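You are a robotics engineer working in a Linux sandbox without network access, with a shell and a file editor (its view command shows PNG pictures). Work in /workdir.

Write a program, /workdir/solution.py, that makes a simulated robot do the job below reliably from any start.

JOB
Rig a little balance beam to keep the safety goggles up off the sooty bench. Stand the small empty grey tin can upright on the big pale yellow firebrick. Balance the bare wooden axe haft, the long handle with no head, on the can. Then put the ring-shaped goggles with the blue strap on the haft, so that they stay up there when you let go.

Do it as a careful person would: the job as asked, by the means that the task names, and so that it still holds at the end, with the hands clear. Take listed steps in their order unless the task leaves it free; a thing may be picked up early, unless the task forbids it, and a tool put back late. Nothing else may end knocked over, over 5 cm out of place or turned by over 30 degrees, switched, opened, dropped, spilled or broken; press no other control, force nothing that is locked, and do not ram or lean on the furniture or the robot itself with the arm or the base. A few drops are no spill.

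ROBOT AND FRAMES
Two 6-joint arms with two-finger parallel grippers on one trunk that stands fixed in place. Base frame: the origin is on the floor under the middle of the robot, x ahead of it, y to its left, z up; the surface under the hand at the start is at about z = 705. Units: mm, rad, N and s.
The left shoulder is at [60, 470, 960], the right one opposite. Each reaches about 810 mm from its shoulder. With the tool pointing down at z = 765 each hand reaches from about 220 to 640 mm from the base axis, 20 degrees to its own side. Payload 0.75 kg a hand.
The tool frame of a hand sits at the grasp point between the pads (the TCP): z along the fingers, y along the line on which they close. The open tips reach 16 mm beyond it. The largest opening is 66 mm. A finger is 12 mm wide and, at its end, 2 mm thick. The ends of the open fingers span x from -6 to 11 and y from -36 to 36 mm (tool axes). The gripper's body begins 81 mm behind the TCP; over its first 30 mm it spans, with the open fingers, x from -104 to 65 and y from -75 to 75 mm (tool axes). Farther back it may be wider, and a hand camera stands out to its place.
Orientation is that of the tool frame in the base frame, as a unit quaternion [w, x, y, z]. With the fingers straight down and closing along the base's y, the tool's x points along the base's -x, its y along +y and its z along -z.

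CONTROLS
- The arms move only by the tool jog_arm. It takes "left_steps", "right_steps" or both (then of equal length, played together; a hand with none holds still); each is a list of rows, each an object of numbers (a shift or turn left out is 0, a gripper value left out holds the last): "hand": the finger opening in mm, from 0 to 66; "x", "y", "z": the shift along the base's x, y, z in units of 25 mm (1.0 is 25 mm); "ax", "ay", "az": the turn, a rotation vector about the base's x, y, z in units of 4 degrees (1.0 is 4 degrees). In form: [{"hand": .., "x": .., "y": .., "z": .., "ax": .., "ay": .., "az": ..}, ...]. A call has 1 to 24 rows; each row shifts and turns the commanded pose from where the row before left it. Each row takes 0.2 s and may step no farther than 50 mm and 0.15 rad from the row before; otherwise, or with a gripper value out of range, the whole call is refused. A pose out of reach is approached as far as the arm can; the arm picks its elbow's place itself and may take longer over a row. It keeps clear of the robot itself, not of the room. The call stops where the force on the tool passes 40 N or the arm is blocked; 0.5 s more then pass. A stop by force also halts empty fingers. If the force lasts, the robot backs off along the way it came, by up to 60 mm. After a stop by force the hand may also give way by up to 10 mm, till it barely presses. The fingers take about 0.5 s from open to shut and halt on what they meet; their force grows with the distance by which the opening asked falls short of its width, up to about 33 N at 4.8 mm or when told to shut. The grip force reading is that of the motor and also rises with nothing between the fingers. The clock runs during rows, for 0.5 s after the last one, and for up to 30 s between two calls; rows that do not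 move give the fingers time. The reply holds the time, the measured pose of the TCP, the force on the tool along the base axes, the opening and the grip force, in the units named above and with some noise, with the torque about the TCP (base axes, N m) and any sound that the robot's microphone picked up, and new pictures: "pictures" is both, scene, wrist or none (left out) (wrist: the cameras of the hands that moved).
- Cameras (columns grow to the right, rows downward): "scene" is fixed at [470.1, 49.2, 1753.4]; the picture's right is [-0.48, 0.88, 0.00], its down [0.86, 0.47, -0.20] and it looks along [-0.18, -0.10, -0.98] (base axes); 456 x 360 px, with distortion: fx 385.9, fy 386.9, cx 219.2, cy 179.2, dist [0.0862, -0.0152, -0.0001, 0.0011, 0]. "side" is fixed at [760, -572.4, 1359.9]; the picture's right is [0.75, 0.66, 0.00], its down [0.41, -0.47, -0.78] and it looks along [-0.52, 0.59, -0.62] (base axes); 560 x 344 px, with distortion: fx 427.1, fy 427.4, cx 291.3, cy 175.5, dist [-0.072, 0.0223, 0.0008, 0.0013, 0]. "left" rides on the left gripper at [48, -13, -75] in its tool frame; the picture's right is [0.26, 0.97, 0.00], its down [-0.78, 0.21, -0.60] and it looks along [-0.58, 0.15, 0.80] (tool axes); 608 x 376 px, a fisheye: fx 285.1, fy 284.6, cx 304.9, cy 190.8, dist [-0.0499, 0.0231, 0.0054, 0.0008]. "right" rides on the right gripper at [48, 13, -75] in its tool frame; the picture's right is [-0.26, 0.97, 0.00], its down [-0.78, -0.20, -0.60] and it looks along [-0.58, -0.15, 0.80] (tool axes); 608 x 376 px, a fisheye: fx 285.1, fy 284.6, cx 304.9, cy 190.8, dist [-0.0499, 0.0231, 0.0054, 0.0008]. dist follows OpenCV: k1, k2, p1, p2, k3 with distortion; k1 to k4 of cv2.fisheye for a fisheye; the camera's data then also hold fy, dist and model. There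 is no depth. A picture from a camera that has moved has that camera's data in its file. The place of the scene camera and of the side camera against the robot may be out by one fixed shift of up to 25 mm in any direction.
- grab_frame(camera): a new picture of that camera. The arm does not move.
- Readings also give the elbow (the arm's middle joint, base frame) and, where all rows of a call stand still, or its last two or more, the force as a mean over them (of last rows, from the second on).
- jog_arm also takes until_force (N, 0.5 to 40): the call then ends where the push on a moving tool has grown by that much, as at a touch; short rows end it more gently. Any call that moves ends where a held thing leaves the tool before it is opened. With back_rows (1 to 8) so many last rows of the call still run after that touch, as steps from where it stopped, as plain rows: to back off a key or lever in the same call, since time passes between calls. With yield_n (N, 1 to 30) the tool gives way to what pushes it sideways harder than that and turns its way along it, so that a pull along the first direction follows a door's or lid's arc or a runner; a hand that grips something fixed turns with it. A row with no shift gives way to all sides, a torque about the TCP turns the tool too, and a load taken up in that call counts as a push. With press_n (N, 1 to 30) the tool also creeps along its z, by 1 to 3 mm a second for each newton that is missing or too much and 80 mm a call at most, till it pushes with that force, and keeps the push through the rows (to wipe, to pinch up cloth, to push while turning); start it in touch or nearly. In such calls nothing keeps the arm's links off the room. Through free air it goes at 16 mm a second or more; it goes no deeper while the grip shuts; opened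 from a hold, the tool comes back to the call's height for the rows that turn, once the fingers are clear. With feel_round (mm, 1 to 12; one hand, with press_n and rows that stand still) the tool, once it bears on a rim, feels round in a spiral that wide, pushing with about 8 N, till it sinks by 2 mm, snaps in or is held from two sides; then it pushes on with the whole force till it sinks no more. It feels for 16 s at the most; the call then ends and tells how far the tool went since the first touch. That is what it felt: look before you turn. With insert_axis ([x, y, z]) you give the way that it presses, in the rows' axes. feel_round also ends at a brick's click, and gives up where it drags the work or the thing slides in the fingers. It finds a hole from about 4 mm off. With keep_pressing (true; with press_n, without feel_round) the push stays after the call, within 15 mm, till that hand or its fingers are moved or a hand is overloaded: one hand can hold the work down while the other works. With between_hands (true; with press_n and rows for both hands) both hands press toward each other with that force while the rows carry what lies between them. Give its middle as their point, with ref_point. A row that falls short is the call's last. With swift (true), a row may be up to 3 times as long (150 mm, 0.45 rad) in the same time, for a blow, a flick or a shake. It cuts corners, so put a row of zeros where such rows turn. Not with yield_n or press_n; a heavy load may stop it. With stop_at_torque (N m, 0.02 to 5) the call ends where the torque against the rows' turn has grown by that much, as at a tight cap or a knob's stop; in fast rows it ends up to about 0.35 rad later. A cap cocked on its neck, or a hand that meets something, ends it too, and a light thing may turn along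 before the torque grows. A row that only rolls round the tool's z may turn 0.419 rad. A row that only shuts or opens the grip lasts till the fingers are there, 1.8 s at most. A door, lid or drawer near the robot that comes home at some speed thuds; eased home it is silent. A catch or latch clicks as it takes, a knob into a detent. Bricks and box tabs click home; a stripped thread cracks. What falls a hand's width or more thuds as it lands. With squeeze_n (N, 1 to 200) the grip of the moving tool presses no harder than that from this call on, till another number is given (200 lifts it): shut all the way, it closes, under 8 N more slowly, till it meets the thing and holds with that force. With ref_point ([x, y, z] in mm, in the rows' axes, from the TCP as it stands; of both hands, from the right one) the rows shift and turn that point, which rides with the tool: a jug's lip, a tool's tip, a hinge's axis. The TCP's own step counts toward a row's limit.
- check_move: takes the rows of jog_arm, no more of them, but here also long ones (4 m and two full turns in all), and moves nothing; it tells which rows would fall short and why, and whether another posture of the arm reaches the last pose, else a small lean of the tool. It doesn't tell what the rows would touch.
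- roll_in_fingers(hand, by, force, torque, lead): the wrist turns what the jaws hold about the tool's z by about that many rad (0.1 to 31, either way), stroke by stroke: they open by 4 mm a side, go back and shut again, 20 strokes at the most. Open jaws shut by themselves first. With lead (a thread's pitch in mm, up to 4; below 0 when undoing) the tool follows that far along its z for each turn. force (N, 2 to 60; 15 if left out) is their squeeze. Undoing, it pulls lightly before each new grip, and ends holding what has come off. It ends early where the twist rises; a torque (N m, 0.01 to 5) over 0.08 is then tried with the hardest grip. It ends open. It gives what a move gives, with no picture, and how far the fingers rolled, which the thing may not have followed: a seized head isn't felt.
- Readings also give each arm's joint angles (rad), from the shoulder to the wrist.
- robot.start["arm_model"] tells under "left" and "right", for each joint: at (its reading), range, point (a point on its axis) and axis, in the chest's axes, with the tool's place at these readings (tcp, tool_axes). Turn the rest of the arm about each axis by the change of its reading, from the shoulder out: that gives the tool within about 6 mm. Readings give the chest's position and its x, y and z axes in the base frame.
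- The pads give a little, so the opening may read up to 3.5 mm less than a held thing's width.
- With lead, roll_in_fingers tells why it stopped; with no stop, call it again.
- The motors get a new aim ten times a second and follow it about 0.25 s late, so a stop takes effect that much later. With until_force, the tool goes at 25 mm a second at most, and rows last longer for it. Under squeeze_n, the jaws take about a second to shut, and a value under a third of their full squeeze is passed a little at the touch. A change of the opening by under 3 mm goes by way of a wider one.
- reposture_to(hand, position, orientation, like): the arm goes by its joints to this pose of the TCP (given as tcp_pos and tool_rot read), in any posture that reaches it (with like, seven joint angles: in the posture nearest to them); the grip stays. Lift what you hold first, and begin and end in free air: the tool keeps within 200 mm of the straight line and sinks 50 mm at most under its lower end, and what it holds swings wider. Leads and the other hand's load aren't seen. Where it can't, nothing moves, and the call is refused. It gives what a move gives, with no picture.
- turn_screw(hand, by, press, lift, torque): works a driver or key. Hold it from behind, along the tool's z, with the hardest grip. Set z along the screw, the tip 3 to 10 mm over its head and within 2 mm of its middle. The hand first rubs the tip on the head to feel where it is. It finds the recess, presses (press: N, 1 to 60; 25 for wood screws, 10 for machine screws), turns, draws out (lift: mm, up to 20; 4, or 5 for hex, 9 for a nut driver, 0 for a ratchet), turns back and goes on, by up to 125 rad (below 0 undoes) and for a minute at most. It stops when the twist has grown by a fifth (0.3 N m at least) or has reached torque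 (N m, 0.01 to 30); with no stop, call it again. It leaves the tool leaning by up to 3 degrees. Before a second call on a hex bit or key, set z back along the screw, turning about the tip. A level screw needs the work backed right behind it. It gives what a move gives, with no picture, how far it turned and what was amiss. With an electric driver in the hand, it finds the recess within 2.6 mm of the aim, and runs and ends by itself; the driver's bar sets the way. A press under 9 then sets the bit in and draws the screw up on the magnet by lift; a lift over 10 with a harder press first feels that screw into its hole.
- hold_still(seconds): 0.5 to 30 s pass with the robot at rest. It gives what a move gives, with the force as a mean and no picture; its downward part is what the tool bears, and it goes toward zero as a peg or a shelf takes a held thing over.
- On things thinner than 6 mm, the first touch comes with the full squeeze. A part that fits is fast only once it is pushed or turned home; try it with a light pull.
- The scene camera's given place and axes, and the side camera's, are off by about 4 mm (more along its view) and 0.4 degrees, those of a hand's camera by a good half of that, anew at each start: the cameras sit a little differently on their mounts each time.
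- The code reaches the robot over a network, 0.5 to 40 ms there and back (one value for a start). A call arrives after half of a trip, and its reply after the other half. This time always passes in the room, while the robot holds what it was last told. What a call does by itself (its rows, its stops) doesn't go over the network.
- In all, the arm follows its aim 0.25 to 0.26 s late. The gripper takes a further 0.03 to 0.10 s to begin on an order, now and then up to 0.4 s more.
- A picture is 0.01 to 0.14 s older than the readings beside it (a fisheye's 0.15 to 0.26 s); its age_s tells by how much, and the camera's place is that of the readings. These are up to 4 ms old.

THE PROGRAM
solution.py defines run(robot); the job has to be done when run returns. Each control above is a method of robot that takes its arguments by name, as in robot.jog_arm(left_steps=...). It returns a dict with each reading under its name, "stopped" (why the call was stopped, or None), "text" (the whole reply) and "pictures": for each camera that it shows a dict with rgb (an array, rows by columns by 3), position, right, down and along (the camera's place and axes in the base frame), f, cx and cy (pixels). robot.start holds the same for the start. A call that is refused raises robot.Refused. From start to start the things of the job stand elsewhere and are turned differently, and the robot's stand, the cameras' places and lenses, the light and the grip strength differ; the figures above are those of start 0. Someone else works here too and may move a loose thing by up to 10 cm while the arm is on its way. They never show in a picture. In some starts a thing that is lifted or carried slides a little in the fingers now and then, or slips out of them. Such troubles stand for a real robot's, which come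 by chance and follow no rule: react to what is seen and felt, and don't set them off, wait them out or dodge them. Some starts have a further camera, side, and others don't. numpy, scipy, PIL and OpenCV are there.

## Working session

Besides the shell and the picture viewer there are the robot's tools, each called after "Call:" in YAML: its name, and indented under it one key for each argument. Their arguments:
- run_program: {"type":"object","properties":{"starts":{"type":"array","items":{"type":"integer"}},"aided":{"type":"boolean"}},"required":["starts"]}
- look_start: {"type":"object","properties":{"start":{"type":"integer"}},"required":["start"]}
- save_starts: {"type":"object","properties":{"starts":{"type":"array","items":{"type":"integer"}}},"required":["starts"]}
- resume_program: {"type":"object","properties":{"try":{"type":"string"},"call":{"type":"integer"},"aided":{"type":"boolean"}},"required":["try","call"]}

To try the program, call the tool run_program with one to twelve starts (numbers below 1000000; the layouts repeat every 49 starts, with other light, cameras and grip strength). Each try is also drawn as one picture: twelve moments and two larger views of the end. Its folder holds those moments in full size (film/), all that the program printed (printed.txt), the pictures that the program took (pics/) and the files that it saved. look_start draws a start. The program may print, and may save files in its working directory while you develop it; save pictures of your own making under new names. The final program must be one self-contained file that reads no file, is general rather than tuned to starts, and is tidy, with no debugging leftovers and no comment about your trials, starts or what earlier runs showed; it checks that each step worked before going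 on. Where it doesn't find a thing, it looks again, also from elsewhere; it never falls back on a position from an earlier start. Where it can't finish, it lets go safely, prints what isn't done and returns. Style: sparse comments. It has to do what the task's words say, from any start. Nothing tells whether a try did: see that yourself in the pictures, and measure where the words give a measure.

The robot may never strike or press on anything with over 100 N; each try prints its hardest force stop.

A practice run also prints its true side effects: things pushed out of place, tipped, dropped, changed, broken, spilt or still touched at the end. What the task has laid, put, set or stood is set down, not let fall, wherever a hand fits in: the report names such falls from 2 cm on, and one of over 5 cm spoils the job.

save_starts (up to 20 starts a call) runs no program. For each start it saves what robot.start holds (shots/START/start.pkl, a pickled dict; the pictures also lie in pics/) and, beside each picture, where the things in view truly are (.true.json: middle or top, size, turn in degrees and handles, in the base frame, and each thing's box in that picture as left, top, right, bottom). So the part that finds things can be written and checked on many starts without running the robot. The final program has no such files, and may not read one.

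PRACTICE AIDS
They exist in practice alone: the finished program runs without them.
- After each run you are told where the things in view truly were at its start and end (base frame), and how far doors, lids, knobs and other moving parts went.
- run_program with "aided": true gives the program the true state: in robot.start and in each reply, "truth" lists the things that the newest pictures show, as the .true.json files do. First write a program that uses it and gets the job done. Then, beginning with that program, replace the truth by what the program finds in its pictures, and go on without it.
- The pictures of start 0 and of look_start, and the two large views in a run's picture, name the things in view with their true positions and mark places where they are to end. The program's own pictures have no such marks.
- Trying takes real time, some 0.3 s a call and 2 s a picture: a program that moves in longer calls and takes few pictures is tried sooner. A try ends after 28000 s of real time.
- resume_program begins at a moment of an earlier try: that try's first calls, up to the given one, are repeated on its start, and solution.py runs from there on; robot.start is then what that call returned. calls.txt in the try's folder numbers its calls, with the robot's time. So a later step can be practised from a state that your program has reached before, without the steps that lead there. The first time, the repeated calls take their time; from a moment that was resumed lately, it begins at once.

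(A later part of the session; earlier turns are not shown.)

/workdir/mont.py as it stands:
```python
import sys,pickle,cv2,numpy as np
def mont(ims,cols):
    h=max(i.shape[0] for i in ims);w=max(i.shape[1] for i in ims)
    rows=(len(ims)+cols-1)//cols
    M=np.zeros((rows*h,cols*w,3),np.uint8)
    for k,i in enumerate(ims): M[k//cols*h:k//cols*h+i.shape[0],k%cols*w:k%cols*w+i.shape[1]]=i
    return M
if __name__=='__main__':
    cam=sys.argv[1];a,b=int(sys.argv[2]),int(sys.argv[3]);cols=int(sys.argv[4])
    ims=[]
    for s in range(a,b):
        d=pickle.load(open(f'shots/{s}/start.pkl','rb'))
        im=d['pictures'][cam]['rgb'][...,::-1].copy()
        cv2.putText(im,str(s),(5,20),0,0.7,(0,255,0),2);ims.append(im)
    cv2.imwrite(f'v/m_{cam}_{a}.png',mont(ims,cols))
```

```bash
cd /workdir; cat src/e_rig.py src/f_plan.py
```

```text
# ---------------------------------------------------------------- moving and looking

# Rounded boxes round each obstacle: middle y, half length, half width, corner radius, height.
BOUNDS = {'brick': [(0, 115, 57, 0, 64)], 'can': [(0, 0, 0, 45, 120)], 'haft': [(0, 230, 17, 0, 23)],
          'goggles': [(0, 30, 25, 53, 50), (-50, 36, 0, 31, 76)],
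          'bench': [(0, 900, 1200, 0, 100)], 'trunk': [(0, 200, 600, 0, 230)],
          'tools': [(0, 300, 900, 0, 40)], 'anvil': [(0, 200, 900, 0, 230)]}
FAST, CARRY, SLOW = 36, 20, 6


def gaps(points, obstacles):
    least = np.full(len(obstacles), np.inf)
    for i, (name, pose) in enumerate(obstacles.items()):
        P = pose.inv()(points)
        for middle, length, width, radius, height in BOUNDS[name]:
            out = np.hypot(*np.maximum(np.abs(P[:, :2] - [0, middle]) - [length, width], 0).T) - radius
            up = np.abs(P[:, 2] - height / 2) - height / 2
            out = np.where(out == 0, -np.inf, out)
            least[i] = min(least[i], np.min(np.where((out > 0) & (up > 0), np.hypot(out, up), np.maximum(out, up))))
    return least


def clearance(points, obstacles):
    return gaps(points, obstacles).min(initial=np.inf)


def stand_off(hand, distance):
    """The hand drawn back from its grip: steeply at first, then along the fingers."""
    steep = UP - hand.R[:, 2]
    return hand.shifted(min(distance, 40) * steep / np.linalg.norm(steep) - max(distance - 40, 0) * hand.R[:, 2])


class Rig:
    """Moves the hands in true coordinates and keeps the world up to date."""

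    def __init__(self, robot):
        self.robot = robot
        self.arms = {side: Arm(side, robot.start) for side in SIDES}
        self.world = World(self.arms)
        self.fixed_cameras = [name for name in robot.start['pictures'] if name not in SIDES]
        self.bench_colours, self.grip_width = {}, 0
        for name, data in robot.start['pictures'].items():
            self.develop(name, data)

    def develop(self, camera, data):
        picture = Picture(camera, data, self.arms.get(camera), self.bench_colours.get(camera))
        self.bench_colours[camera] = picture.bench_colour
        return picture

    def picture(self, camera):
        return self.develop(camera, self.robot.grab_frame(camera=camera)['pictures'][camera])

    def load(self, side):
        return next((name for name, holder in self.world.holder.items() if holder == side), None)

    def obstacles(self):
        things = {name: self.world.pose(name) for name in self.world.base if not self.world.holder[name]}
        beyond = max(0, things['brick'].p[0] - 525) if 'brick' in things else 0
        return dict(things, bench=level([0, 0, BENCH - 100]), trunk=level([15, 0, BENCH]),
                    tools=level([905 + beyond, 0, BENCH]), anvil=level([890 + beyond, 0, BENCH]))

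    def jog(self, side, rows):
        """Gives whether all the rows ran."""
        for i in range(0, len(rows), 24):
            reply = self.robot.jog_arm(**{side + '_steps': rows[i:i + 24]})
            for arm in self.arms.values():
                arm.take(reply)
            self.world.arms_moved()
            if reply['stopped']:
                self.arms[side].lead = np.zeros(6)
            load = self.load(side)
            if load and self.arms[side].width < 0.3 * self.grip_width:
                self.world.lose(load)
                raise Trouble(f'the {load} slipped out of the fingers')
            if reply['stopped']:
                return False
        return True

    def fingers(self, side, width, steps=1):
        for _ in range(3):
            widths = np.linspace(self.arms[side].width, width, steps + 1)[1:].clip(0, 66)
            if self.jog(side, [{'hand': float(w)} for w in widths] + [{}] * 3):
                return

    def follow(self, side, poses):
        """Gives whether the hand went all the way."""
        arm, rows = self.arms[side], []
        q = start = arm.q
        aim = arm.chain(q + arm.lead)[0]
        for pose in poses:
            goal = self.world.joints_for(side, pose, q)
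            lead, arm.lead = arm.lead, np.clip(arm.lead + 12 * (goal - q), -arm.play, arm.play)
            q, last, aim = goal, aim, arm.chain(goal + arm.lead)[0]
            twist = last.twist_to(aim)
            parts = int(max(np.linalg.norm(twist[:3]) / 48, np.linalg.norm(twist[3:]) / 0.145, np.abs(arm.lead - lead).max() / 0.03)) + 1
            row = twist / parts / np.repeat([25, 4 * DEG], 3)
            rows += [dict(zip(('x', 'y', 'z', 'ax', 'ay', 'az'), row.tolist()))] * parts
        done = self.jog(side, rows + [{}])
        if done and len(poses) == 1 and np.abs(q - start).max() < 0.08:
            arm.learn_play(q - start, arm.q - start)
        return done

    def line(self, side, a, b, step):
        """Poses from a to b, eased at both ends, turning the way that the wrist can."""
        headings = []
        for pose in a, b:
            out = bearing(self.arms[side].posture(pose)[0])
            headings.append(out + wrap(heading_of(pose) - out))
        turn = headings[1] - headings[0]
        rest = rotvec(rot(-turn * UP) @ b.R @ a.R.T)
        count = int(1.3 * max(np.linalg.norm(b.p - a.p), 280 * np.hypot(turn, np.linalg.norm(rest))) / step) + 1
        pace = np.minimum(np.minimum(np.arange(count), np.arange(count)[::-1]) + 1, 3)
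        return [Pose(a.p + t * (b.p - a.p), rot(t * turn * UP) @ rot(t * rest) @ a.R) for t in np.cumsum(pace) / pace.sum()]

    def move(self, side, goal, step=SLOW, within=None):
        """A straight move. Near full stretch the joints' friction alone can stop it."""
        for tries in range(1, 4):
            if self.follow(side, self.line(side, self.world.hand(side), goal, step / tries)):
                return within and self.settle(side, goal, within)
        raise Trouble(f'the {side} arm is held up')

    def settle(self, side, goal, within):
        for _ in range(5):
            miss = self.world.hand(side).twist_to(goal)
            if max(np.linalg.norm(miss[:3]), 70 * np.linalg.norm(miss[3:])) < within:
                return
            self.follow(side, self.line(side, self.world.hand(side), goal, 10))

    def route(self, side, a, b):
        """The corners of the shortest clear way from a to b, and its margin."""
        arm, obstacles, load = self.arms[side], self.obstacles(), self.load(side)
        carried = (a.inv() @ self.world.pose(load))(SOLIDS[load].points) if load else np.empty((0, 3))

        def free(pose):
            return gaps(np.vstack([arm.points(pose, arm.width), pose(carried)]), obstacles)

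        ends = [(pose, free(pose), arm.room(pose)) for pose in (a, b)]

        @functools.lru_cache(None)
        def margin(start, stop):
            least = 0
            for pose in self.line(side, start, stop, 20):
                wanted = np.min([gap + 0.2 * np.linalg.norm((pose.p - end.p)[:2]) for end, gap, _ in ends], 0).clip(None, 28)
                least = min(least, np.min(free(pose) - wanted) + 3, arm.room(pose) - min(40, *(0.6 * room for *_, room in ends)))
                if least < -30:
                    break
            return least

        def exits(end):
            inward = flat(bearing(arm.shoulder - end.p))
            return [end] + [end.shifted(d * way) for d in (80, 170) for way in (inward, flat(arm.sign * np.pi / 2))]

        @functools.lru_cache(None)
        def over(pose, z):
            return Pose([*pose.p[:2], z], pose.R) if z > pose.p[2] + 1 else pose

        top, ways = max(a.p[2], b.p[2]), [[a, b]]
        for z, near, far in itertools.product(np.arange(top, max(top, 1070) + 1, 25), exits(a), exits(b)):
            ways.append(list(dict.fromkeys([a, near, over(near, z), over(far, z), far, b])))
        best = (-np.inf, None)
        for way in sorted(ways, key=lambda way: sum(np.linalg.norm(p.p - q.p) + 30 for p, q in zip(way, way[1:]))):
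            least = 0
            for leg in zip(way, way[1:]):
                if least > best[0]:
                    least = min(least, margin(*leg))
            if least > best[0]:
                best = least, way
            if least == 0:
                break
        return best

    def travel(self, side, goal):
        for tries in range(1, 4):
            margin, way = self.route(side, self.world.hand(side), goal)
            if margin < -18:
                raise Trouble(f'there is no clear way for the {side} hand')
            step = (CARRY if self.load(side) else FAST) / tries
            if self.follow(side, [pose for leg in zip(way, way[1:]) for pose in self.line(side, *leg, step)]):
                return
        raise Trouble(f'the {side} arm is held up')

    def park(self, side):
        goal = hand_pose([300, 480 * SIDES[side], 1080], 0, 0)
        if np.linalg.norm(self.world.hand(side).p - goal.p) > 40:
            self.travel(side, goal)


# ---------------------------------------------------------------- planning

SUPPORT = dict(zip(THINGS[1:], THINGS))
HEIGHTS = {'brick': BRICK[2], 'can': CAN_HEIGHT - 1, 'haft': HAFT_HEIGHT}
SPINS = {'can': np.arange(0, 360, 15) * DEG, 'haft': (0, np.pi), 'goggles': (0,)}
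# The goggles on the haft's back: nose notch astride it, the strap's back lying on it.
SEAT = Pose([0, 0, -10.5], rot([7.7 * DEG, 0, 0]))
HOPELESS = 40
# Where things may be laid down on the way: x, y and yaw in degrees.
PLACES = {'can': ((350, 480), (-300, -180, 180, 300), (0,)), 'haft': ((330, 380), (-120, 0, 120), (90,)),
          'goggles': ((400, 500), (-330, 250, 350, 450), range(0, 360, 30))}

Grip = collections.namedtuple('Grip', 'pose width opening cost')
Pick = collections.namedtuple('Pick', 'cost side grip spin')
Plan = collections.namedtuple('Plan', 'cost name choice pick')


def make_grips():
    """Hand poses in each thing's frame: on the can's wall, the haft's middle, the goggles' brow or strap."""
    grips = collections.defaultdict(list)
    for lean in np.arange(0, 56, 5) * DEG:
        cos, sin = np.cos(lean), np.sin(lean)
        for side in (-1, 1):
            wall = [3 + 7 * sin, side * (CAN_RADIUS - 2), CAN_HEIGHT - min(13, 25 * cos - 16 * sin + 1)]
            grips['can'].append(Grip(hand_pose(wall, 0, lean), 3, 42, (lean / 0.6) ** 2))
            for opening, cost in (66, 0), (56, 1):
                grips['goggles'].append(Grip(hand_pose([0, -59, 60], (side + 1) * np.pi / 2, lean), 42, opening, (lean / 0.6) ** 2 + cost))
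            if lean < 46 * DEG:
                grips['goggles'].append(Grip(hand_pose([side * 80, 12, 36], -np.pi / 2, lean), 3, 40, 5 + (lean / 0.6) ** 2))
        if lean < 46 * DEG:
            for (opening, cost), back in itertools.product(((56, 0), (42, 1)), (0, 15)):
                middle = [-back, 0, 3.5 + 16 * cos + 8 * sin]
                grips['haft'].append(Grip(hand_pose(middle, 0, lean), 29, opening, (lean / 0.5) ** 2 + cost + back / 20))
    return grips


GRIPS = make_grips()


def spun(pose, angle):
    return pose @ level([0, 0, 0], angle)


def shortage(have, want):
    return 7 * max(0.0, 1 - have / want) ** 2 if have > 0 else HOPELESS - have


def cheapest(plans):
    return min(plans, key=lambda plan: plan.cost, default=Plan(np.inf, None, None, None))


def without(poses, *names):
    return {name: pose for name, pose in poses.items() if name not in names}


def goal_on(name, poses, choice):
    """Where a thing is to go: on the bench, along the brick, turned on the can, or facing one end of the haft."""
    if isinstance(choice, Pose):
        return choice
    support = poses[SUPPORT[name]]
    if name == 'can':
        return level(support([choice, 0, BRICK[2]]))
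    if name == 'haft':
        return level(support([0, 0, CAN_HEIGHT - 1]), choice)
    along = support.inv()(poses['can'].p)[0]
    return level(support([along, 0, HAFT_HEIGHT / 2]) + HAFT_HEIGHT / 2 * UP, support.yaw() + choice) @ SEAT


class Planner:
    """Chooses arms, grips and places so that the steps that are left lie within easy reach."""

    def __init__(self, arms):
        self.arms = arms

    def strain(self, side, hand, lift):
        arm = self.arms[side]
        return shortage(min(arm.room(hand), arm.room(hand.shifted(lift * UP)) + 5, arm.room(stand_off(hand, 100)) + 30) - 5, 70)

    @functools.lru_cache(None)
    def picks(self, name, pose):
        """The ways to take hold of a thing, crowding aside. With no pose, it is taken to lie handy."""
        found = []
        for side, grip, spin in itertools.product(self.arms, GRIPS[name], SPINS[name]):
            strain = self.strain(side, spun(pose, spin) @ grip.pose, 60) if pose else HOPELESS * (side == 'right' and name == 'goggles')
            if strain < HOPELESS:
                found.append(Pick(strain + grip.cost, side, grip, spin))
        return sorted(found, key=lambda pick: pick.cost)

    def crowding(self, name, pick, poses):
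        if name not in poses:
            return 0
        arm, hand = self.arms[pick.side], spun(poses[name], pick.spin) @ pick.grip.pose
        points = np.vstack([arm.points(stand_off(hand, back), pick.grip.opening) for back in (0, 40, 100)])
        if points[:, 2].min() < BENCH:
            return HOPELESS
        others = {other: poses[other] for other in THINGS if other in poses and other != name}
        stack = {other: pose for other, pose in others.items() if pose.p[2] > max(BENCH + 40, poses[name].p[2] - 20)}
        above = np.vstack([points[::3] + lift * UP for lift in (60, 120, 180)])
        return (shortage(clearance(points, others) + 8, 26) + shortage(clearance(points, stack) - 8, 35)
                + 3 * (clearance(above, stack) < 15))

    @functools.lru_cache(None)
    def put(self, name, side, held, goal):
        """The cost and the spin of the best way to bring a held thing to its goal."""
        return min((self.strain(side, spun(goal, spin) @ held, 30), spin) for spin in SPINS[name])

    def step(self, name, poses, goal):
        """The cost and the pick of the best way to bring a thing to a goal."""
        best = HOPELESS, None
        for pick in self.picks(name, poses.get(name)):
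            if pick.cost >= best[0]:
                break
            strain, spin = self.put(name, pick.side, pick.grip.pose, goal)
            cost = pick.cost + strain
            if cost < best[0] and goal.p[2] < BENCH + 1:
                cost += self.crowding(name, pick._replace(spin=spin), {**poses, name: goal})
            if cost < best[0]:
                best = min(best, (cost + self.crowding(name, pick, poses), pick), key=lambda option: option[0])
        return best

    def choices(self, name, poses):
        """The choices for goal_on, with their own costs."""
        if name == 'can':
            return [(offset, 1.5 * (offset / 56) ** 2) for offset in np.linspace(-56, 56, 5)]
        if name == 'haft':
            room = poses['anvil'].p[0] - BOUNDS['anvil'][0][1] - 20 - poses['can'].p[0]
            return [(yaw, 0) for yaw in np.arange(45, 136, 7.5) * DEG if HAFT_HALF * abs(np.cos(yaw)) < max(room, 40)]
        return [(-np.pi / 2, 0), (np.pi / 2, 0)]

    def direct(self, name, poses, choices=None):
        """The plan for this step with the least cost of it and all later ones."""
        plans, later = [], THINGS[THINGS.index(name) + 1:]
        for choice, cost in choices or self.choices(name, poses):
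            goal = goal_on(name, poses, choice)
            effort, pick = self.step(name, poses, goal)
            if pick and cost + effort < cheapest(plans).cost:
                if later:
                    after = without(poses, 'goggles') if name == 'can' else poses
                    cost += min(self.direct(later[0], {**after, name: goal}).cost, HOPELESS)
                plans.append(Plan(cost + effort, name, choice, pick))
        return cheapest(plans)

    def free_places(self, name, poses):
        grid = PLACES[name]
        places = [level([x, y, BENCH], yaw * DEG) for x, y, yaw in itertools.product(*grid)]
        others = without(poses, name, 'bench')
        return [place for place in places if clearance(place(SOLIDS[name].points), others) > 18]

    def best(self, name, poses):
        """The direct step, or else a detour that lays the haft or the goggles where they are easier to take."""
        plans = [self.direct(name, poses)]
        for thing in ('goggles', 'haft') if name == 'haft' else [name]:
            if cheapest(plans).cost < (12 if thing == 'can' else 6):
                break
            unhindered = self.direct(name, without(poses, thing))
            choices = [(unhindered.choice, 0)] if thing != name else None
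            for place in self.free_places(thing, poses):
                if unhindered.cost + 2.5 >= cheapest(plans).cost:
                    break
                effort, pick = self.step(thing, poses, place)
                if pick:
                    cost = 2 + effort - pick.grip.cost / 2 + self.direct(name, {**poses, thing: place}, choices).cost
                    plans.append(Plan(cost, thing, place, pick))
        return cheapest(plans)
```

```bash
cd /workdir; cat src/g_job.py; cat dev.py solution_dev.py xlib.py; cat solution.py
```

```text
# ---------------------------------------------------------------- the job

class Job(Rig):

    def __init__(self, robot):
        super().__init__(robot)
        self.way_back = None

    def look(self, *cameras):
        """Update from these cameras. Gives the things seen and the things missing from their place."""
        world, seen, missing = self.world, set(), set()
        for name in world.base:
            world.loosen(name, spread(0.8, 0.8) if world.holder[name] else spread([0.3, 0.3, 0.05], [0.02, 0.02, 0.15]))
        for camera in cameras:
            here, gone = world.observe(self.picture(camera))
            seen.update(here)
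            missing.update(gone)
        return seen, missing - seen

    def search(self, name, cameras):
        return any(self.world.search(self.picture(camera), name) for camera in cameras)

    def find(self, name):
        """Search with the arms parked, then with the hand cameras from over the bench."""
        if self.search(name, [*self.fixed_cameras, *SIDES]):
            return
        for side, sign in SIDES.items():
            for y in (480, 260, 60):
                self.travel(side, hand_pose([330, sign * y, 1030], 0, -10 * DEG))
                if self.search(name, [side, *self.fixed_cameras]):
                    return self.park(side)
            self.park(side)
        raise Trouble(f'the {name} is not found')

    def survey(self):
        for side in SIDES:
            self.park(side)
        cameras = [*self.fixed_cameras, *SIDES]
        for name in self.look(*cameras)[1] if self.world.base else ():
            self.world.lose(name)
        unknown = [name for name in THINGS if name not in self.world.base]
        for name in unknown:
            self.find(name)
        if unknown:
            self.look(*cameras)

    def in_place(self, name):
        """Whether a thing, and all under it, rests where it should."""
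        if name == 'brick':
            return name in self.world.base
        if name not in self.world.base or self.world.holder[name] or not self.in_place(SUPPORT[name]):
            return False
        pose = self.world.pose(name)
        x, y, z = np.abs(self.world.pose(SUPPORT[name]).inv()(pose.p) - HEIGHTS[SUPPORT[name]] * UP)
        if name == 'can':
            return x < 80 and y < 22 and z < 10 and pose.tilt() < 10 * DEG
        return np.hypot(x, y) < 22 and z < 10 if name == 'haft' else np.hypot(x, y) < 60 and z < 40

    def pick_up(self, name, pick):
        world, side, grip = self.world, pick.side, pick.grip
        planned = self.obstacles()

        def aim(back):
            return stand_off(spun(world.pose(name), pick.spin) @ grip.pose, back)

        self.fingers(side, grip.opening)
        self.travel(side, aim(100))
        for back, cameras in (45, self.fixed_cameras), (0, ()), (0, ()):
            if name not in self.look(side, *cameras)[0]:
                world.lose(name)
                raise Trouble(f'the {name} is not where it was')
            for other in world.base:
                if np.linalg.norm(world.pose(other).p - planned[other].p) > 25:
                    raise Trouble(f'the {other} has moved')
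            self.move(side, aim(back), 10, within=1.5)
        self.way_back, self.opening = world.hand(side), grip.opening
        self.fingers(side, 0)
        self.grip_width = self.arms[side].width
        if not 0.4 * grip.width < self.grip_width < grip.width + 10:
            self.fingers(side, grip.opening)
            world.lose(name)
            raise Trouble(f'the fingers missed the {name}')
        world.put(name, world.pose(name), spread(2, 2), side)
        self.look(side)
        self.move(side, world.hand(side).shifted(25 * UP), 8)
        world.loosen(name, spread(2, 3))
        if name not in self.look(side, *self.fixed_cameras)[0]:
            raise Trouble(f'the {name} is not seen in the hand')

    def check_load(self, name, side, under, cameras=()):
        """Look at the held thing and at what it is to go on."""
        seen, missing = self.look(side, *cameras)
        if name not in seen:
            raise Trouble(f'the {name} is not seen in the hand')
        if under in missing and cameras:
            self.world.lose(under)
            self.search(under, [*cameras, side])
        if under and not self.in_place(under):
            raise Trouble(f'the {under} is out of place')

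    def set_down(self, name, side, choice):
        world = self.world
        under = None if isinstance(choice, Pose) else SUPPORT[name]

        def goal():
            return goal_on(name, self.obstacles(), choice)

        def held():
            return world.pose(name).inv() @ world.hand(side)

        def aim(height):
            return spun(goal(), spin).shifted(height * UP) @ held()

        for _ in range(3):
            spin = Planner(self.arms).put(name, side, held(), goal())[1]
            above = aim(35)
            if self.arms[side].room(above) < 10:
                raise Trouble(f'the place for the {name} is out of reach')
            self.travel(side, above)
            world.loosen(name, spread(2, 2))
            self.check_load(name, side, under, self.fixed_cameras)
            if np.linalg.norm(aim(35).p - above.p) < 25:
                break
        for height in 14, 4, -0.5:
            self.move(side, aim(height), SLOW if height > 0 else 3, within=1.5)
            self.check_load(name, side, under)
        self.release(side, spun(goal(), spin))
        self.look(side)

    def release(self, side, pose):
        name = self.load(side)
        self.world.put(name, pose, spread([3, 3, 0.7], 3 if name == 'goggles' else [0.5, 0.5, 3]))
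        self.fingers(side, self.opening, 5)
        self.move(side, stand_off(self.world.hand(side), 40), 8)
        self.move(side, self.world.hand(side).shifted(40 * UP), 15)

    def recover(self):
        """Put back what is held and draw the hands out of the work."""
        for side in SIDES:
            name, hand = self.load(side), self.world.hand(side)
            if name:
                self.travel(side, self.way_back.shifted(25 * UP))
                self.move(side, self.way_back, within=2)
                self.release(side, self.world.pose(name))
            elif hand.p[2] < 860:
                self.move(side, stand_off(hand, 40), 10)
                self.move(side, self.world.hand(side).shifted((860 - hand.p[2]) * UP), 20)

    def do_step(self, name):
        plan = Planner(self.arms).best(name, self.obstacles())
        if not plan.pick:
            raise Trouble(f'there is no way to take the {name}')
        self.pick_up(plan.name, plan.pick)
        self.set_down(plan.name, plan.pick.side, plan.choice)

    def left_to_do(self):
        return [name for name in SUPPORT if not self.in_place(name)]


def run(robot):
    job, troubles = Job(robot), 0
    for _ in range(20):
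        try:
            job.recover()
            job.survey()
            if not job.left_to_do() or troubles > 8:
                break
            job.do_step(job.left_to_do()[0])
        except (Trouble, robot.Refused) as trouble:
            troubles += 1
            print('Trouble:', trouble)
    for name in job.left_to_do():
        print(f'Not done: the {name} is not on the {SUPPORT[name]}.')
import pickle,time,os,cv2,numpy as np
class Logger:
    def __init__(s,robot):
        s._r=robot;s.start=robot.start;s.Refused=robot.Refused;s.log=[('start',{},robot.start)];s.truth={}
        s.see(robot.start)
    def see(s,o):
        for t in o.get('truth') or []: s.truth[t['name'].split()[-1].replace('fire','')]=t
    def __getattr__(s,n):
        f=getattr(s._r,n)
        def g(**k):
            o=f(**k);s.log.append((n,k,o));s.see(o);return o
        return g
    def note(s,*a): s.log.append(('note',a,{}))
    def save(s): pickle.dump(s.log,open('log.pkl','wb'))
class Replay:
    class Refused(Exception): pass
        s.log=[e for e in pickle.load(open(path,'rb')) if e[0]!='note'];s.start=s.log[0][2];s.i=0
    def __getattr__(s,n):
        def g(**k):
            s.i+=1
            if s.i>=len(s.log) or s.log[s.i][0]!=n: raise SystemExit(f'replay diverged at {s.i}')
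            return s.log[s.i][2]
        return g
def overlay(C,W,pic,scale=1):
    im=cv2.resize(np.uint8(pic.rgb[...,::-1]),None,fx=scale,fy=scale,interpolation=cv2.INTER_CUBIC)
    names=[n for n in C.THINGS if n in W.base]
    if names:
        uv,nn,col,D,blur,own=W.trace(pic,names,W.fronts(pic,names))
        for u,k in zip(uv,own): cv2.circle(im,tuple(np.int32(((u+.5)*scale-.5)*16)),12,{'brick':(0,0,255),'can':(0,255,0),'haft':(255,0,255),'goggles':(0,128,255)}[names[k]],-1,cv2.LINE_AA,4)
    return im
def instrument(C,robot,out='ov'):
    os.makedirs(out,exist_ok=True);np.set_printoptions(suppress=True,precision=1,linewidth=200)
    N=lambda:len(robot.log)-1
    fit=C.World.fit;last={}
    def fit2(W,pic,names):
        r=fit(W,pic,names);last.update(r);return r
    C.World.fit=fit2
    def errs(W):
        o=''
        for n in C.THINGS:
            if n in W.base and n in robot.truth:
                p=W.pose(n);t=robot.truth[n];c=p([0,0,{'brick':32,'can':60,'haft':11,'goggles':37.5}[n]])
                o+=f" {n[0]}{'*' if W.holder[n] else ''}{np.round(c-t['centre'],0).astype(int)}"+(f"t{np.degrees(p.tilt()):.0f}/{t['tilt']}" if n!='brick' else '')
        return o
    obs=C.World.observe
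    def obs2(W,pic,*a,**k):
        last.clear();r=obs(W,pic,*a,**k)
        print(f'{N():3d}   {pic.name:5s}',' '.join(f'{n[0]}{v[0]}:{v[1]:.2f}' for n,v in last.items()),'MISSING '+str(r[1]) if r[1] else '',errs(W))
        im=overlay(C,W,pic);cv2.putText(im,f'{N()} {pic.name}',(5,20),0,0.6,(0,255,255),2);cv2.imwrite(f'{out}/{N():03d}_{pic.name}.jpg',im)
        return r
    C.World.observe=obs2
    sea=C.World.search
    def sea2(W,pic,name,*a,**k):
        r=sea(W,pic,name,*a,**k);print(f'{N():3d}   search {name} in {pic.name}:',r,errs(W) if r else '');return r
    C.World.search=sea2
    fol=C.Rig.follow
    def fol2(R,side,poses,*a,**k):
        try:
            r=fol(R,side,poses,*a,**k)
            if not r: print('STOP',robot.log[-1][2]['stopped'])
            return r
        finally:
            t=R.world.hand(side).twist_to(poses[-1]);A=R.arms[side]
            print(f'{N():3d} {side[0]} n{len(poses)} to {np.round(poses[-1].p).astype(int)} miss {t[:3]} {np.degrees(t[3:])} F{np.round(A.force).astype(int)} w{A.width} play{np.round(1000*A.play).astype(int)}')
    C.Rig.follow=fol2
    best=C.Planner.best
    def best2(P,name,poses):
        t=time.time();r=best(P,name,poses);k=r.pick
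        print('PLAN',r.name,f'c{r.cost:.1f}',f'ASIDE{r.choice.p}{np.degrees(r.choice.yaw()):.0f}' if isinstance(r.choice,C.Pose) else r.choice and round(r.choice,2),k and f'{k.side} lean {np.degrees(np.arccos(-k.grip.pose.R[2,2])):.0f} at {k.grip.pose.p} op {k.grip.opening}',f'{time.time()-t:.0f}s')
        return r
    C.Planner.best=best2
    ref=C.World.refit
    def ref2(W,pic,name,names,before,result):
        r=ref(W,pic,name,names,before,result)
        if r[0] is not before: print('REFIT',name,pic.name,np.round(result[name],2).tolist(),np.round(r[1][name],2).tolist())
        last.update(r[1]);return r
    C.World.refit=ref2
    for m in [m for m in vars(C.Job) if m in('pick_up','set_down','survey','find','release')]+['fingers']:
        def wrap(f,m):
            def g(J,*a,**k):
                print(f'{N():3d} == {m}',*[x for x in a if isinstance(x,(str,int))],flush=True);r=f(J,*a,**k)
                if m=='fingers': print('       width',J.arms[a[0]].width)
                return r
            return g
        setattr(C.Job,m,wrap(getattr(C.Job,m),m))
import sys; sys.path.insert(0,'/workdir')
import traceback
import core, dev
def run(robot):
    sys.stdout=open('out.txt','w')
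    robot=dev.Logger(robot);dev.instrument(core,robot)
    try:
        core.run(robot)
        for _ in range(2):
            robot.grab_frame(camera='scene');print('truth',[(n,t['centre'],t['tilt'],t['yaw']) for n,t in robot.truth.items() if n in core.THINGS[1:]])
            robot.hold_still(seconds=10)
    except Exception: print(traceback.format_exc())
    finally:
        robot.save();sys.stdout.close();sys.stdout=sys.__stdout__;print(''.join(l for l in open('out.txt') if l.startswith(('Not','Done','Trace','Trouble')))[-400:])
import sys; sys.path.insert(0,'/workdir')
import core,dev,cv2,pickle,traceback
from core import *
def rebuild(robot,held='goggles',side='left'):
    J=Job(robot);J.fixed_cameras=['scene','side'];W=J.world
    for c in('scene','side','left','right'): J.picture(c)
    T=robot.truth
    for n,h in(('brick',32),('can',60),('haft',11),('goggles',37.5)):
        t=T[n];R=rot(t['yaw']*DEG*UP)@(SEAT.R if n=='goggles' and t['centre'][2]>900 else np.eye(3))
        W.put(n,Pose(np.array(t['centre'])-R@[0,0,h],R),spread([1,1,.5],[.3,.3,.7]) if n!='goggles' else spread(1,2))
    for _ in range(2): J.look('scene','side','left','right')
    if held: W.put(held,W.pose(held),spread(1,1),side);J.grip_width=J.arms[side].width;J.opening=66
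    return J
def rel(J):
    W=J.world;h=W.pose('haft');g=W.pose('goggles');h=level(h.p,h.yaw())
    s=np.sign(g.R[:,1]@h.R[:,0]);h=spun(h,-s*np.pi/2);r=h.inv()@g
    return f"notch {r([0,-59,22])} back {r([0,78,0])} rpy {np.degrees(rotvec(r.R))}"
def tr(robot): return ' '.join(f"{n[0]}{robot.truth[n]['centre']} y{robot.truth[n]['yaw']} t{robot.truth[n]['tilt']}" for n in('haft','goggles'))
def wrapper(f):
    def run(robot):
        sys.stdout=open('out.txt','w');robot=dev.Logger(robot);dev.instrument(core,robot)
        try: f(robot)
        except Exception: print(traceback.format_exc())
        finally: robot.save();sys.stdout.close();sys.stdout=sys.__stdout__;print(''.join(l for l in open('out.txt') if l.startswith(('>','Trace')))[-2500:])
    return run
def observer(J,back=175):
    W=J.world;g=W.pose('goggles');d=-g.R[:,1]*[1,1,0];d*=np.sign(d[1])
    J.fingers('right',66)
    J.travel('right',hand_pose(W.pose('haft').p-back*d+[0,0,85],bearing(d),45*DEG))
    for _ in range(2): J.look('right','left','scene','side')
def short(J):
    W=J.world;h=W.pose('haft');g=W.pose('goggles');hr=h;h=level(h.p,h.yaw())
    s=np.sign(g.R[:,1]@h.R[:,0]);h=spun(h,-s*np.pi/2);r=h.inv()@g;n=r([0,-59,22]);b=r([0,78,0]);v=np.degrees(rotvec(r.R))
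    return f"n{n[0]:5.1f}{n[2]:5.1f} b{b[0]:5.1f}{b[2]:5.1f} p{v[0]:4.1f} r{v[1]:5.1f} y{n[1]:4.0f}"
def trial(J,robot,shift,pitch,h,dx=0,roll=0,width=56):
    W=J.world
    def goal(z):
        g=W.pose('goggles');hf=W.pose('haft');s=np.sign(g.R[:,1]@hf.R[:,0]);base=level(hf([hf.inv()(W.pose('can').p)[0],0,0]),hf.yaw()-s*np.pi/2)
        R=rot([0,roll*DEG,0])@rot([pitch*DEG,0,0])
        return base@Pose(np.array([dx,shift-62,25+z])-R@[0,-59,22],R)@g.inv()@W.hand('left')
    def look():
        W.loosen('haft',spread([1,1,.3],[.3,.3,1]));J.look('right','left')
    J.move('left',goal(12),6,within=2);look();J.move('left',goal(8),6,within=1.5);look();y0=robot.truth['haft']['yaw']
    J.move('left',goal(h),3);look();a=short(J);y1=robot.truth['haft']['yaw']
    W.put('goggles',W.pose('goggles'),spread(2,5));J.fingers('left',width,2);look();look()
    t=robot.truth['goggles'];print(f'> s{shift} p{pitch} h{h} dx{dx} r{roll}|',a,f'hy{y1-y0:.0f}|',short(J),'t',t['tilt'],'z',t['centre'][2])
    if t['tilt']>30: return False
    J.fingers('left',0);W.put('goggles',W.pose('goggles'),spread(2,4),'left');look()
    J.move('left',W.hand('left').shifted(14*UP),6);W.loosen('goggles',spread(1,2));look()
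    return True
import sys; sys.path.insert(0,'/workdir')
from xlib import *
@wrapper
def run(robot):
    J=rebuild(robot);observer(J)
    for a in [(25,10,0),(25,10,2),(25,10,-2),(25,7.7,0),(25,7.7,2),(25,10,0,0,-4),(25,10,0,2),(25,10,0,-2),(25,10,0,0,4),(25,10,-3),(25,10,3,3),(25,10,3,-3)]:
        if not trial(J,robot,*a): break
```

```bash
cd /workdir; ls runs | tail -40; ls runs/012_start9; cat runs/012_start9/printed.txt | tail -20; grep -E '^(Trouble|STOP|PLAN|REFIT|Not|Trace)' runs/012_start9/out.txt | cut -c1-150; cat mock.py; cat t10.py; cat ov.py
```

```text
004_start1
005_start14
006_start0
006_start12
006_start7
007_start24
007_start27
008_start13
009_start13
010_start0
010_start1
010_start14
010_start4
010_start7
010_start9
011_start0
011_start14
011_start23
011_start47
011_start7
011_start9
012_start0
012_start14
012_start23
012_start47
012_start7
012_start9
013_start14
014_start14
015_start14
core_012.py
calls.txt
film
film.png
log.pkl
out.txt
ov
pics
printed.txt
solution.py
Trouble: the haft has moved
Trouble: the haft has moved
Trouble: the haft has moved
Trouble: the haft has moved
Trouble: the can slipped out of the fingers
Trouble: the haft slipped out of the fingers
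Trouble: the haft slipped out of the fingers
Trouble: the haft slipped out of the fingers

PLAN can c5.9 28.0 right lean 40 at [  7.5 -43.  110.1] op 42 5s
REFIT haft right [76.0, 0.78] [65.0, 0.94]
REFIT haft scene [172.0, 0.85] [171.0, 1.0]
REFIT haft right [60.0, 0.76] [48.0, 0.96]
Trouble: the haft has moved
REFIT haft scene [172.0, 0.84] [171.0, 1.0]
PLAN can c6.1 28.0 right lean 40 at [  7.5 -43.  110.1] op 42 6s
REFIT haft right [64.0, 0.81] [54.0, 0.91]
Trouble: the haft has moved
REFIT haft scene [172.0, 0.84] [171.0, 1.0]
PLAN can c6.1 28.0 right lean 40 at [  7.5 -43.  110.1] op 42 3s
REFIT haft right [66.0, 0.82] [56.0, 0.95]
Trouble: the haft has moved
REFIT haft scene [172.0, 0.84] [171.0, 1.0]
PLAN can c6.0 28.0 right lean 40 at [  7.5 -43.  110.1] op 42 4s
REFIT haft right [65.0, 0.78] [55.0, 0.9]
Trouble: the haft has moved
REFIT haft scene [172.0, 0.84] [171.0, 1.0]
PLAN can c6.0 28.0 right lean 40 at [  7.5 -43.  110.1] op 42 4s
Trouble: the can slipped out of the fingers
PLAN can c6.0 28.0 right lean 40 at [  7.5 -43.  110.1] op 42 5s
REFIT can right [66.0, 0.43] [71.0, 0.84]
PLAN goggles c6.7 ASIDE[500. 350. 705.]60 left lean 0 at [  0. -59.  60.] op 66 10s
PLAN haft c4.6 1.83 left lean 45 at [ 0.   0.  20.5] op 56 2s
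Trouble: the haft slipped out of the fingers
PLAN haft c4.5 1.83 left lean 45 at [ 0.   0.  20.5] op 56 2s
Trouble: the haft slipped out of the fingers
PLAN haft c4.4 1.83 left lean 45 at [ 0.   0.  20.5] op 56 1s
Trouble: the haft slipped out of the fingers
PLAN haft c4.4 1.83 left lean 45 at [ 0.   0.  20.5] op 56 1s
PLAN goggles c1.8 -1.57 left lean 30 at [  0. -59.  60.] op 66 0s
REFIT goggles left [113.0, 0.56] [112.0, 0.99]
import sys,time,traceback
import core
from core import *
from vis0 import truth,start
key={'brick':'firebrick','can':'can','haft':'haft','goggles':'goggles'}
class Mock:
    class Refused(Exception): pass
    def __init__(s,n):
        s.start=dict(start(n),pictures={});s.arms={k:Arm(k,s.start) for k in SIDES};s.state=dict(s.start);s.rows=0;s.w=3;s.room=99
        s.cmd={k:a.read for k,a in s.arms.items()}
    def jog_arm(s,**k):
        (n,rows),=k.items();side=n[:-6];A=s.arms[side];assert len(rows)<=24
        for r in rows:
            t=np.array([r.get(c,0) for c in('x','y','z','ax','ay','az')])*np.repeat([25,4*DEG],3)
            assert np.linalg.norm(t[:3])<=50 and np.linalg.norm(t[3:])<=.15
            s.cmd[side]=s.cmd[side].nudged(t);A.q,miss=A.solve(s.cmd[side],A.q);s.rows+=1
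            if miss>3: print('  out of reach',miss)
            if np.any(A.q<A.limits[:,0]) or np.any(A.q>A.limits[:,1]): print('  limit',side,A.q.round(2))
            if 'hand' in r: s.state[side+'_grip_width']=max(r['hand'],s.w)
        p=A.chain(A.q)[0];x,y,z,w=Rotation.from_matrix(p.R).as_quat();q=np.zeros(7);q[A.JOINTS]=A.q
        s.state.update({side+'_tcp_pos':p.p,side+'_tool_rot':[w,x,y,z],side+'_joint angles':q,'stopped':None})
        return dict(s.state)
Arm.PLAY=Arm.PLAY*1e-3
def one(n):
    R=Mock(n);T=truth(n);out=[]
    def look(J,*c): return set(THINGS),set()
    def find(J,name): t=T[key[name]];J.world.put(name,level([*t['centre'][:2],BENCH],t['yaw']*DEG),spread(1,1))
    Job.look,Job.find=look,find
    def pu(J,name,pick): R.w=pick.grip.width;out.append(f'|{name[0]} {pick.side[0]} l{np.degrees(np.arccos(-pick.grip.pose.R[2,2])):.0f} o{pick.grip.opening}');return PU(J,name,pick)
    Job.pick_up=pu
    def ro(J,side,a,b):
        r=RO(J,side,a,b);out.append(f'{r[0]:.0f}/{len(r[1])}' if r[0]<0 else f'{len(r[1])}');return r
    Rig.route=ro
    t=time.time();core.run(R);print(n,*out,f'rows {R.rows} {time.time()-t:.0f}s',flush=True)
PU,RO=Job.pick_up,Rig.route
if __name__=='__main__':
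    for s in (range(int(sys.argv[1]),int(sys.argv[2])) if len(sys.argv)==3 else map(int,sys.argv[1].split(','))): one(s)
import sys,time
from core import *
from vis0 import truth,start
key={'brick':'firebrick','can':'can','haft':'haft','goggles':'goggles'}
class R: pass
def rig_for(s):
    r=R();r.start=dict(start(s),pictures={});rig=Rig(r);T=truth(s)
    for n in THINGS:
        t=T[key[n]];rig.world.put(n,level([*t['centre'][:2],BENCH],t['yaw']*DEG),spread(1,1))
    return rig
if __name__=='__main__':
  for s in (range(int(sys.argv[1]),int(sys.argv[2])) if len(sys.argv)==3 else map(int,sys.argv[1].split(','))):
    rig=rig_for(s);t0=time.time();poses=rig.obstacles();o=f'{s:2d}';todo=THINGS[1:]
    for _ in range(6):
        if not todo: break
        P=Planner(rig.arms);pl=P.best(todo[0],poses);n=pl.name
        g=goal_on(n,poses,pl.choice);k=pl.pick;grip=k.grip;lean=np.degrees(np.arccos(-grip.pose.R[2,2]))
        put,sp=P.put(n,k.side,grip.pose,g);A=rig.arms[k.side]
        if isinstance(pl.choice,Pose): c=f'ASIDE{g.p[:2].astype(int)}{np.degrees(g.yaw()):.0f}'
        else: c=f'{pl.choice if n=="can" else np.degrees(pl.choice):3.0f}';todo=todo[1:]
        o+=f'|{n[0]} {k.side[0]} {c} l{lean:2.0f} o{grip.opening} c{pl.cost:.0f} rm {A.room(spun(poses[n],k.spin)@grip.pose):3.0f} {A.room(spun(g,sp)@grip.pose):3.0f}'
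        poses[n]=g
    print(o,f'{time.time()-t0:.0f}s',flush=True)
import sys,glob,cv2
from mont import mont
d=sorted(glob.glob(f'runs/*{sys.argv[1]}'))[-1];fs=sorted(glob.glob(d+'/ov/*.jpg'))
a,b=int(sys.argv[2]),int(sys.argv[3]);cams=sys.argv[4].split(',') if len(sys.argv)>4 else None
fs=[f for f in fs if a<=int(f.split('/')[-1][:3])<=b and (not cams or f.split('_')[-1][:-4] in cams)]
print(d,len(fs));cv2.imwrite('v/a.png',mont([cv2.imread(f) for f in fs[:12]],3 if len(fs)>4 else 2))
```

View /workdir/start0/pics/000_side.png

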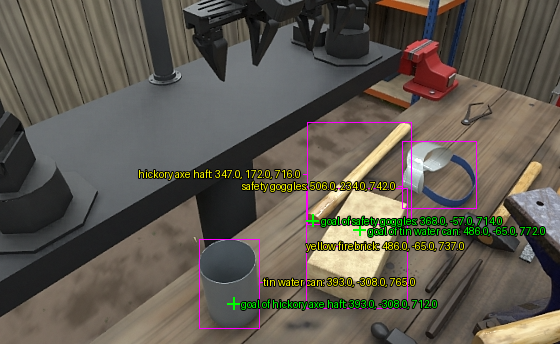

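```bash
cd /workdir; grep -n -B14 -A6 'slipped' runs/012_start9/out.txt | cut -c1-170 | head -110
```

```text
126- 88 r n1 to [ 469 -394  816] miss [ 0.4 -0.5  0.5] [ 0.1 -0.1  0.3] F[-11  -1   4] w41.4 play[ 3 16  6  6  2  4]
127- 89   right b0:0.00 c100:0.77 h4:0.00 g0:0.00   b[ 1 -3  0] c[ 1 -2  0]t0/0 h[ 3 -2  2]t2/5 g[ 2 -2  0]t0/1
128- 90 r n1 to [ 469 -393  816] miss [-1.  -1.3  0. ] [-0.1 -0.2 -0.4] F[-1  1 -9] w41.4 play[ 3 17  4  4  2  3]
129- 91 r n1 to [ 469 -393  816] miss [-2.8  0.3 -2.3] [0.1 0.6 0. ] F[12  1 -7] w41.4 play[ 3 16  6  3  2  3]
130- 92 r n1 to [ 469 -393  816] miss [ 0.7 -0.2 -0.5] [-0.  -0.1  0. ] F[3 2 1] w41.4 play[ 3 16  6  3  2  3]
131- 92 == fingers right 0
132-       width 5.0
133- 94   right b0:0.00 c68:0.92 h24:0.61 g0:0.00   b[ 1 -3  0] c*[ 1 -2  1]t0/1 h[ 2 -3  2]t2/5 g[ 2 -2  0]t0/1
134- 95 r n5 to [ 468 -393  841] miss [0.5 0.2 2.1] [-0.2 -0.3  0. ] F[-1  1 -9] w5.0 play[ 3 16  6  3  2  3]
135- 96   right b0:0.00 c66:0.94 h23:0.67 g0:0.00   b[ 1 -3  0] c*[ 0 -1  0]t0/1 h[ 2 -3  2]t2/5 g[ 2 -2  0]t0/1
136- 97   scene b122:1.00 c39:0.97 h171:1.00 g182:0.78   b[ 1 -3  0] c*[ 0 -2  0]t0/1 h[ 2 -3  2]t2/5 g[ 2 -2  0]t0/1
137- 98   side  b154:1.00 c67:1.00 h204:0.96 g185:0.93   b[ 1 -3  0] c*[ 0 -2  0]t0/1 h[ 2 -3  2]t2/5 g[ 2 -2  0]t0/1
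138- 98 == set_down can right
139- 99 r n30 to [546 -28 914] miss [ 74.5 359.9  -0.6] [ 0.   0.  -8.6] F[8 3 1] w0.2 play[ 3 16  6  3  2  3]
140:Trouble: the can slipped out of the fingers
141- 99 == survey
142-100 r n10 to [ 300 -480 1080] miss [ 0.7  0.3 -3.3] [ 0.1 -0.1 -0.2] F[ 2  1 -9] w0.2 play[ 3 16  6  3  2  3]
143-101   scene b122:1.00 h171:1.00 g182:0.80   b[ 1 -3  0] h[ 2 -3  2]t2/5 g[ 2 -2  0]t0/1
144-102   side  b154:1.00 h204:0.96 g187:0.95   b[ 1 -3  0] h[ 2 -3  2]t2/5 g[ 2 -2  0]t0/1
145-103   left  b49:1.00 h244:0.99 g43:0.93   b[ 1 -3  0] h[ 2 -3  2]t2/5 g[ 2 -2  0]t0/1
146-104   right b70:0.92 h25:0.79 g34:0.75   b[ 1 -3  0] h[ 2 -3  2]t2/5 g[ 2 -2  0]t0/1
--
274-213   left  b0:0.00 c0:0.00 h81:1.00 g65:0.58   b[-1 -2 -1] c[-1 -2  0]t0/0 h[-1 -2  2]t3/5 g[-2 -1  0]t0/1
275-214 l n6 to [371 249 727] miss [ 1.4 -1.7  0.9] [-0.1 -0.   0.1] F[ 4 -6  3] w55.7 play[ 3 20  7  3  2  3]
276-215 l n1 to [371 249 727] miss [ 0.5 -0.1  0.2] [ 0.1 -0.2 -0.1] F[-5  5  5] w55.7 play[ 3 20  7  3  2  3]
277-216   left  b0:0.00 c0:0.00 h92:0.86 g22:0.49   b[-1 -2 -1] c[-1 -2  0]t0/0 h[-1 -2  2]t3/5 g[-2 -1  0]t0/1
278-217 l n1 to [371 249 727] miss [0.3 0.6 0.3] [ 0.2  0.  -0.1] F[ 2 -2  3] w55.7 play[ 3 20  7  4  2  3]
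279-217 == fingers left 0
280-       width 28.7
281-219   left  b0:0.00 c0:0.00 h74:0.86 g26:0.50   b[-1 -2 -1] c[-1 -2  0]t0/0 h*[-1 -1  2]t3/5 g[-2 -1  0]t0/1
282-220 l n5 to [370 249 752] miss [0.7 2.1 2. ] [ 0.6 -0.2  0.1] F[ 12 -11 -14] w28.7 play[ 3 20  7  4  2  3]
283-221   left  b0:0.00 c0:0.00 h68:0.97 g60:0.69   b[-1 -2 -1] c[-1 -2  0]t0/0 h*[-1 -2  1]t2/5 g[-2 -1  0]t0/1
284-222   scene b115:1.00 c55:1.00 h90:1.00 g196:0.86   b[-1 -2 -1] c[-1 -2  0]t0/0 h*[-1 -2  2]t4/5 g[-2 -2  0]t0/1
285-223   side  b127:1.00 c89:0.94 h144:0.93 g170:0.93   b[-1 -2 -1] c[-1 -1  0]t0/0 h*[-1 -2  1]t4/5 g[-2 -1  0]t0/1
286-223 == set_down haft left
287-224 l n73 to [520  11 943] miss [ 145.5 -230.3   48.3] [   6.2   -0.8 -165.7] F[ 3 -4  6] w0.0 play[ 3 20  7  4  2  3]
288:Trouble: the haft slipped out of the fingers
289-224 == survey
290-225 l n18 to [ 300  480 1080] miss [-0.6 -0.5  6.8] [-0.1 -1.5 -0.1] F[-10  -2 -10] w0.0 play[ 3 20  7  4  2  3]
291-226   scene b115:1.00 c54:1.00 g194:0.86   b[-1 -2 -1] c[-1 -1  0]t0/0 g[-2 -2  0]t0/1
292-227   side  b127:1.00 c89:0.92 g170:0.93   b[-1 -2 -1] c[-1 -1  0]t0/0 g[-2 -1  0]t0/1
293-228   left  b46:0.89 c20:0.85 g77:0.89   b[-1 -2 -1] c[-1 -1  0]t0/0 g[-2 -1  0]t0/1
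294-229   right b64:0.95 c29:0.97 g0:0.00   b[-1 -2 -1] c[-1 -1  0]t0/0 g[-2 -1  0]t0/1
--
316-247 l n1 to [377 244 726] miss [-1.2 -0.1 -0.2] [ 0.2 -0.1  0.2] F[-5  6 -4] w56.1 play[ 4 19  8  3  7  3]
317-248   left  b0:0.00 c0:0.00 h89:0.80 g25:0.81   b[-1 -2 -1] c[-1 -1  0]t0/0 h[-1 -1  1]t0/5 g[-2 -1  0]t0/1
318-249 l n1 to [377 244 726] miss [ 0.3  1.7 -0.4] [0.  0.2 0. ] F[-8  9  2] w56.1 play[ 3 19  8  3  6  3]
319-250 l n1 to [377 244 726] miss [1.1 0.1 1.2] [0.1 0.1 0.1] F[  6 -10  -2] w56.1 play[ 4 19  6  3  6  5]
320-251 l n1 to [377 244 726] miss [-0.4 -0.5 -0.2] [ 0.2 -0.2 -0.3] F[-9 11  3] w56.1 play[ 3 19  5  3  6  3]
321-251 == fingers left 0
322-       width 28.5
323-253   left  b0:0.00 c0:0.00 h70:0.92 g18:0.78   b[-1 -2 -1] c[-1 -1  0]t0/0 h*[-2 -1  1]t0/5 g[-2 -1  0]t0/1
324-254 l n5 to [378 245 752] miss [-0.4  0.9  2.3] [ 0.1 -0.3  0. ] F[ 11 -12 -14] w28.5 play[ 3 19  5  3  6  3]
325-255   left  b0:0.00 c0:0.00 h75:0.94 g46:0.69   b[-1 -2 -1] c[-1 -1  0]t0/0 h*[-2 -2  0]t5/7 g[-2 -1  0]t0/1
326-256   scene b115:1.00 c54:1.00 h88:0.99 g194:0.88   b[-1 -2 -1] c[-1 -1  0]t0/0 h*[-2 -2  0]t5/7 g[-2 -1  0]t0/1
327-257   side  b127:1.00 c89:0.94 h141:0.99 g169:0.93   b[-1 -2 -1] c[-1 -1  0]t0/0 h*[-1 -2  1]t5/7 g[-2 -1  0]t0/1
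328-257 == set_down haft left
329-258 l n73 to [520   9 945] miss [ 137.7 -230.3   80.6] [   2.1    6.6 -165.5] F[ 3 -4  5] w0.0 play[ 3 19  5  3  6  3]
330:Trouble: the haft slipped out of the fingers
331-258 == survey
332-259 l n18 to [ 300  480 1080] miss [0.1 0.5 5.7] [ 0.5 -1.6 -0.3] F[-10  -2 -10] w0.0 play[ 3 19  5  3  6  3]
333-260   scene b115:1.00 c54:1.00 g196:0.88   b[-1 -2 -1] c[-1 -1  0]t0/0 g[-2 -1  0]t0/1
334-261   side  b127:1.00 c89:0.92 g169:0.92   b[-1 -2 -1] c[-1 -1  0]t0/0 g[-2 -1  0]t0/1
335-262   left  b48:0.95 c21:0.95 g76:0.89   b[-1 -2 -1] c[-1 -1  0]t0/0 g[-2 -1  0]t0/1
336-263   right b64:0.97 c29:0.97 g0:0.00   b[-1 -2 -1] c[-1 -1  0]t0/0 g[-2 -1  0]t0/1
--
354-277 l n6 to [385 247 726] miss [ 0.9 -1.2 -0.1] [ 0.  -0.1 -0.1] F[ 2 -4  5] w55.8 play[ 3 21  5  3  6  3]
355-278   left  b0:0.00 c0:0.00 h90:0.82 g29:0.80   b[-1 -2 -1] c[-1 -1  0]t0/0 h[-1  0  1]t0/5 g[-2 -1  0]t0/1
356-279 l n1 to [385 247 726] miss [ 1.6 -1.2  0.6] [-0.5 -0.5 -0.3] F[-11  13   6] w55.8 play[ 3 19  4  3  4  3]
357-280 l n1 to [385 247 726] miss [-0.9  0.6  1. ] [0.  0.2 0.2] F[ 7 -9 -9] w55.8 play[ 3 20  5  3  3  3]
358-281 l n1 to [385 247 726] miss [ 0.1  0.8 -1. ] [ 0.3 -0.1 -0.1] F[ 5 -5 -9] w55.8 play[ 3 19  5  3  3  3]
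359-281 == fingers left 0
360-       width 28.5
361-283   left  b0:0.00 c0:0.00 h70:0.88 g19:0.84   b[-1 -2 -1] c[-1 -1  0]t0/0 h*[-1 -1  1]t0/5 g[-2 -1  0]t0/1
362-284 l n5 to [385 246 752] miss [-0.6  0.9  4.6] [ 0.1 -0.2  0.1] F[ 10 -13 -14] w28.5 play[ 3 19  5  3  3  3]
363-285   left  b0:0.00 c0:0.00 h68:0.82 g37:0.65   b[-1 -2 -1] c[-1 -1  0]t0/0 h*[-1 -1  0]t0/5 g[-2 -1  0]t0/1
364-286   scene b115:1.00 c54:1.00 h86:1.00 g196:0.90   b[-1 -2 -1] c[-1 -1  0]t0/0 h*[-1 -2  1]t1/5 g[-2 -1  0]t0/1
365-287   side  b127:1.00 c89:0.96 h141:0.94 g170:0.94   b[-1 -2 -1] c[-1 -1  0]t0/0 h*[-2 -1  1]t1/5 g[-2 -1  0]t0/1
366-287 == set_down haft left
367-288 l n73 to [520  11 943] miss [ 130.5 -231.2  102.5] [   3.    -0.5 -164.8] F[ 0 -2  4] w0.2 play[ 3 19  5  3  3  3]
368:Trouble: the haft slipped out of the fingers
369-289 l n6 to [389 227 878] miss [ 2.4 -2.5 10.5] [-0.9 -0.9 -0.1] F[-1  3 -9] w0.2 play[ 3 19  5  3  3  3]
370-290 l n2 to [387 230 887] miss [ 0.1  1.2 -0.4] [ 0.2 -0.2  0.1] F[-3  3 -9] w0.2 play[ 3 19  5  3  3  3]
371-290 == survey
372-291 l n18 to [ 300  480 1080] miss [-3.9  0.9 -4.5] [ 1.4 -2.5 -1. ] F[-10  -2 -10] w0.2 play[ 3 19  5  3  3  3]
373-292   scene b115:1.00 c54:1.00 g196:0.89   b[-1 -2 -1] c[-1 -1  0]t0/0 g[-2 -1  0]t0/1
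374-293   side  b127:1.00 c89:0.92 g169:0.94   b[-1 -2 -1] c[-1 -1  0]t0/0 g[-2 -1  0]t0/1
```

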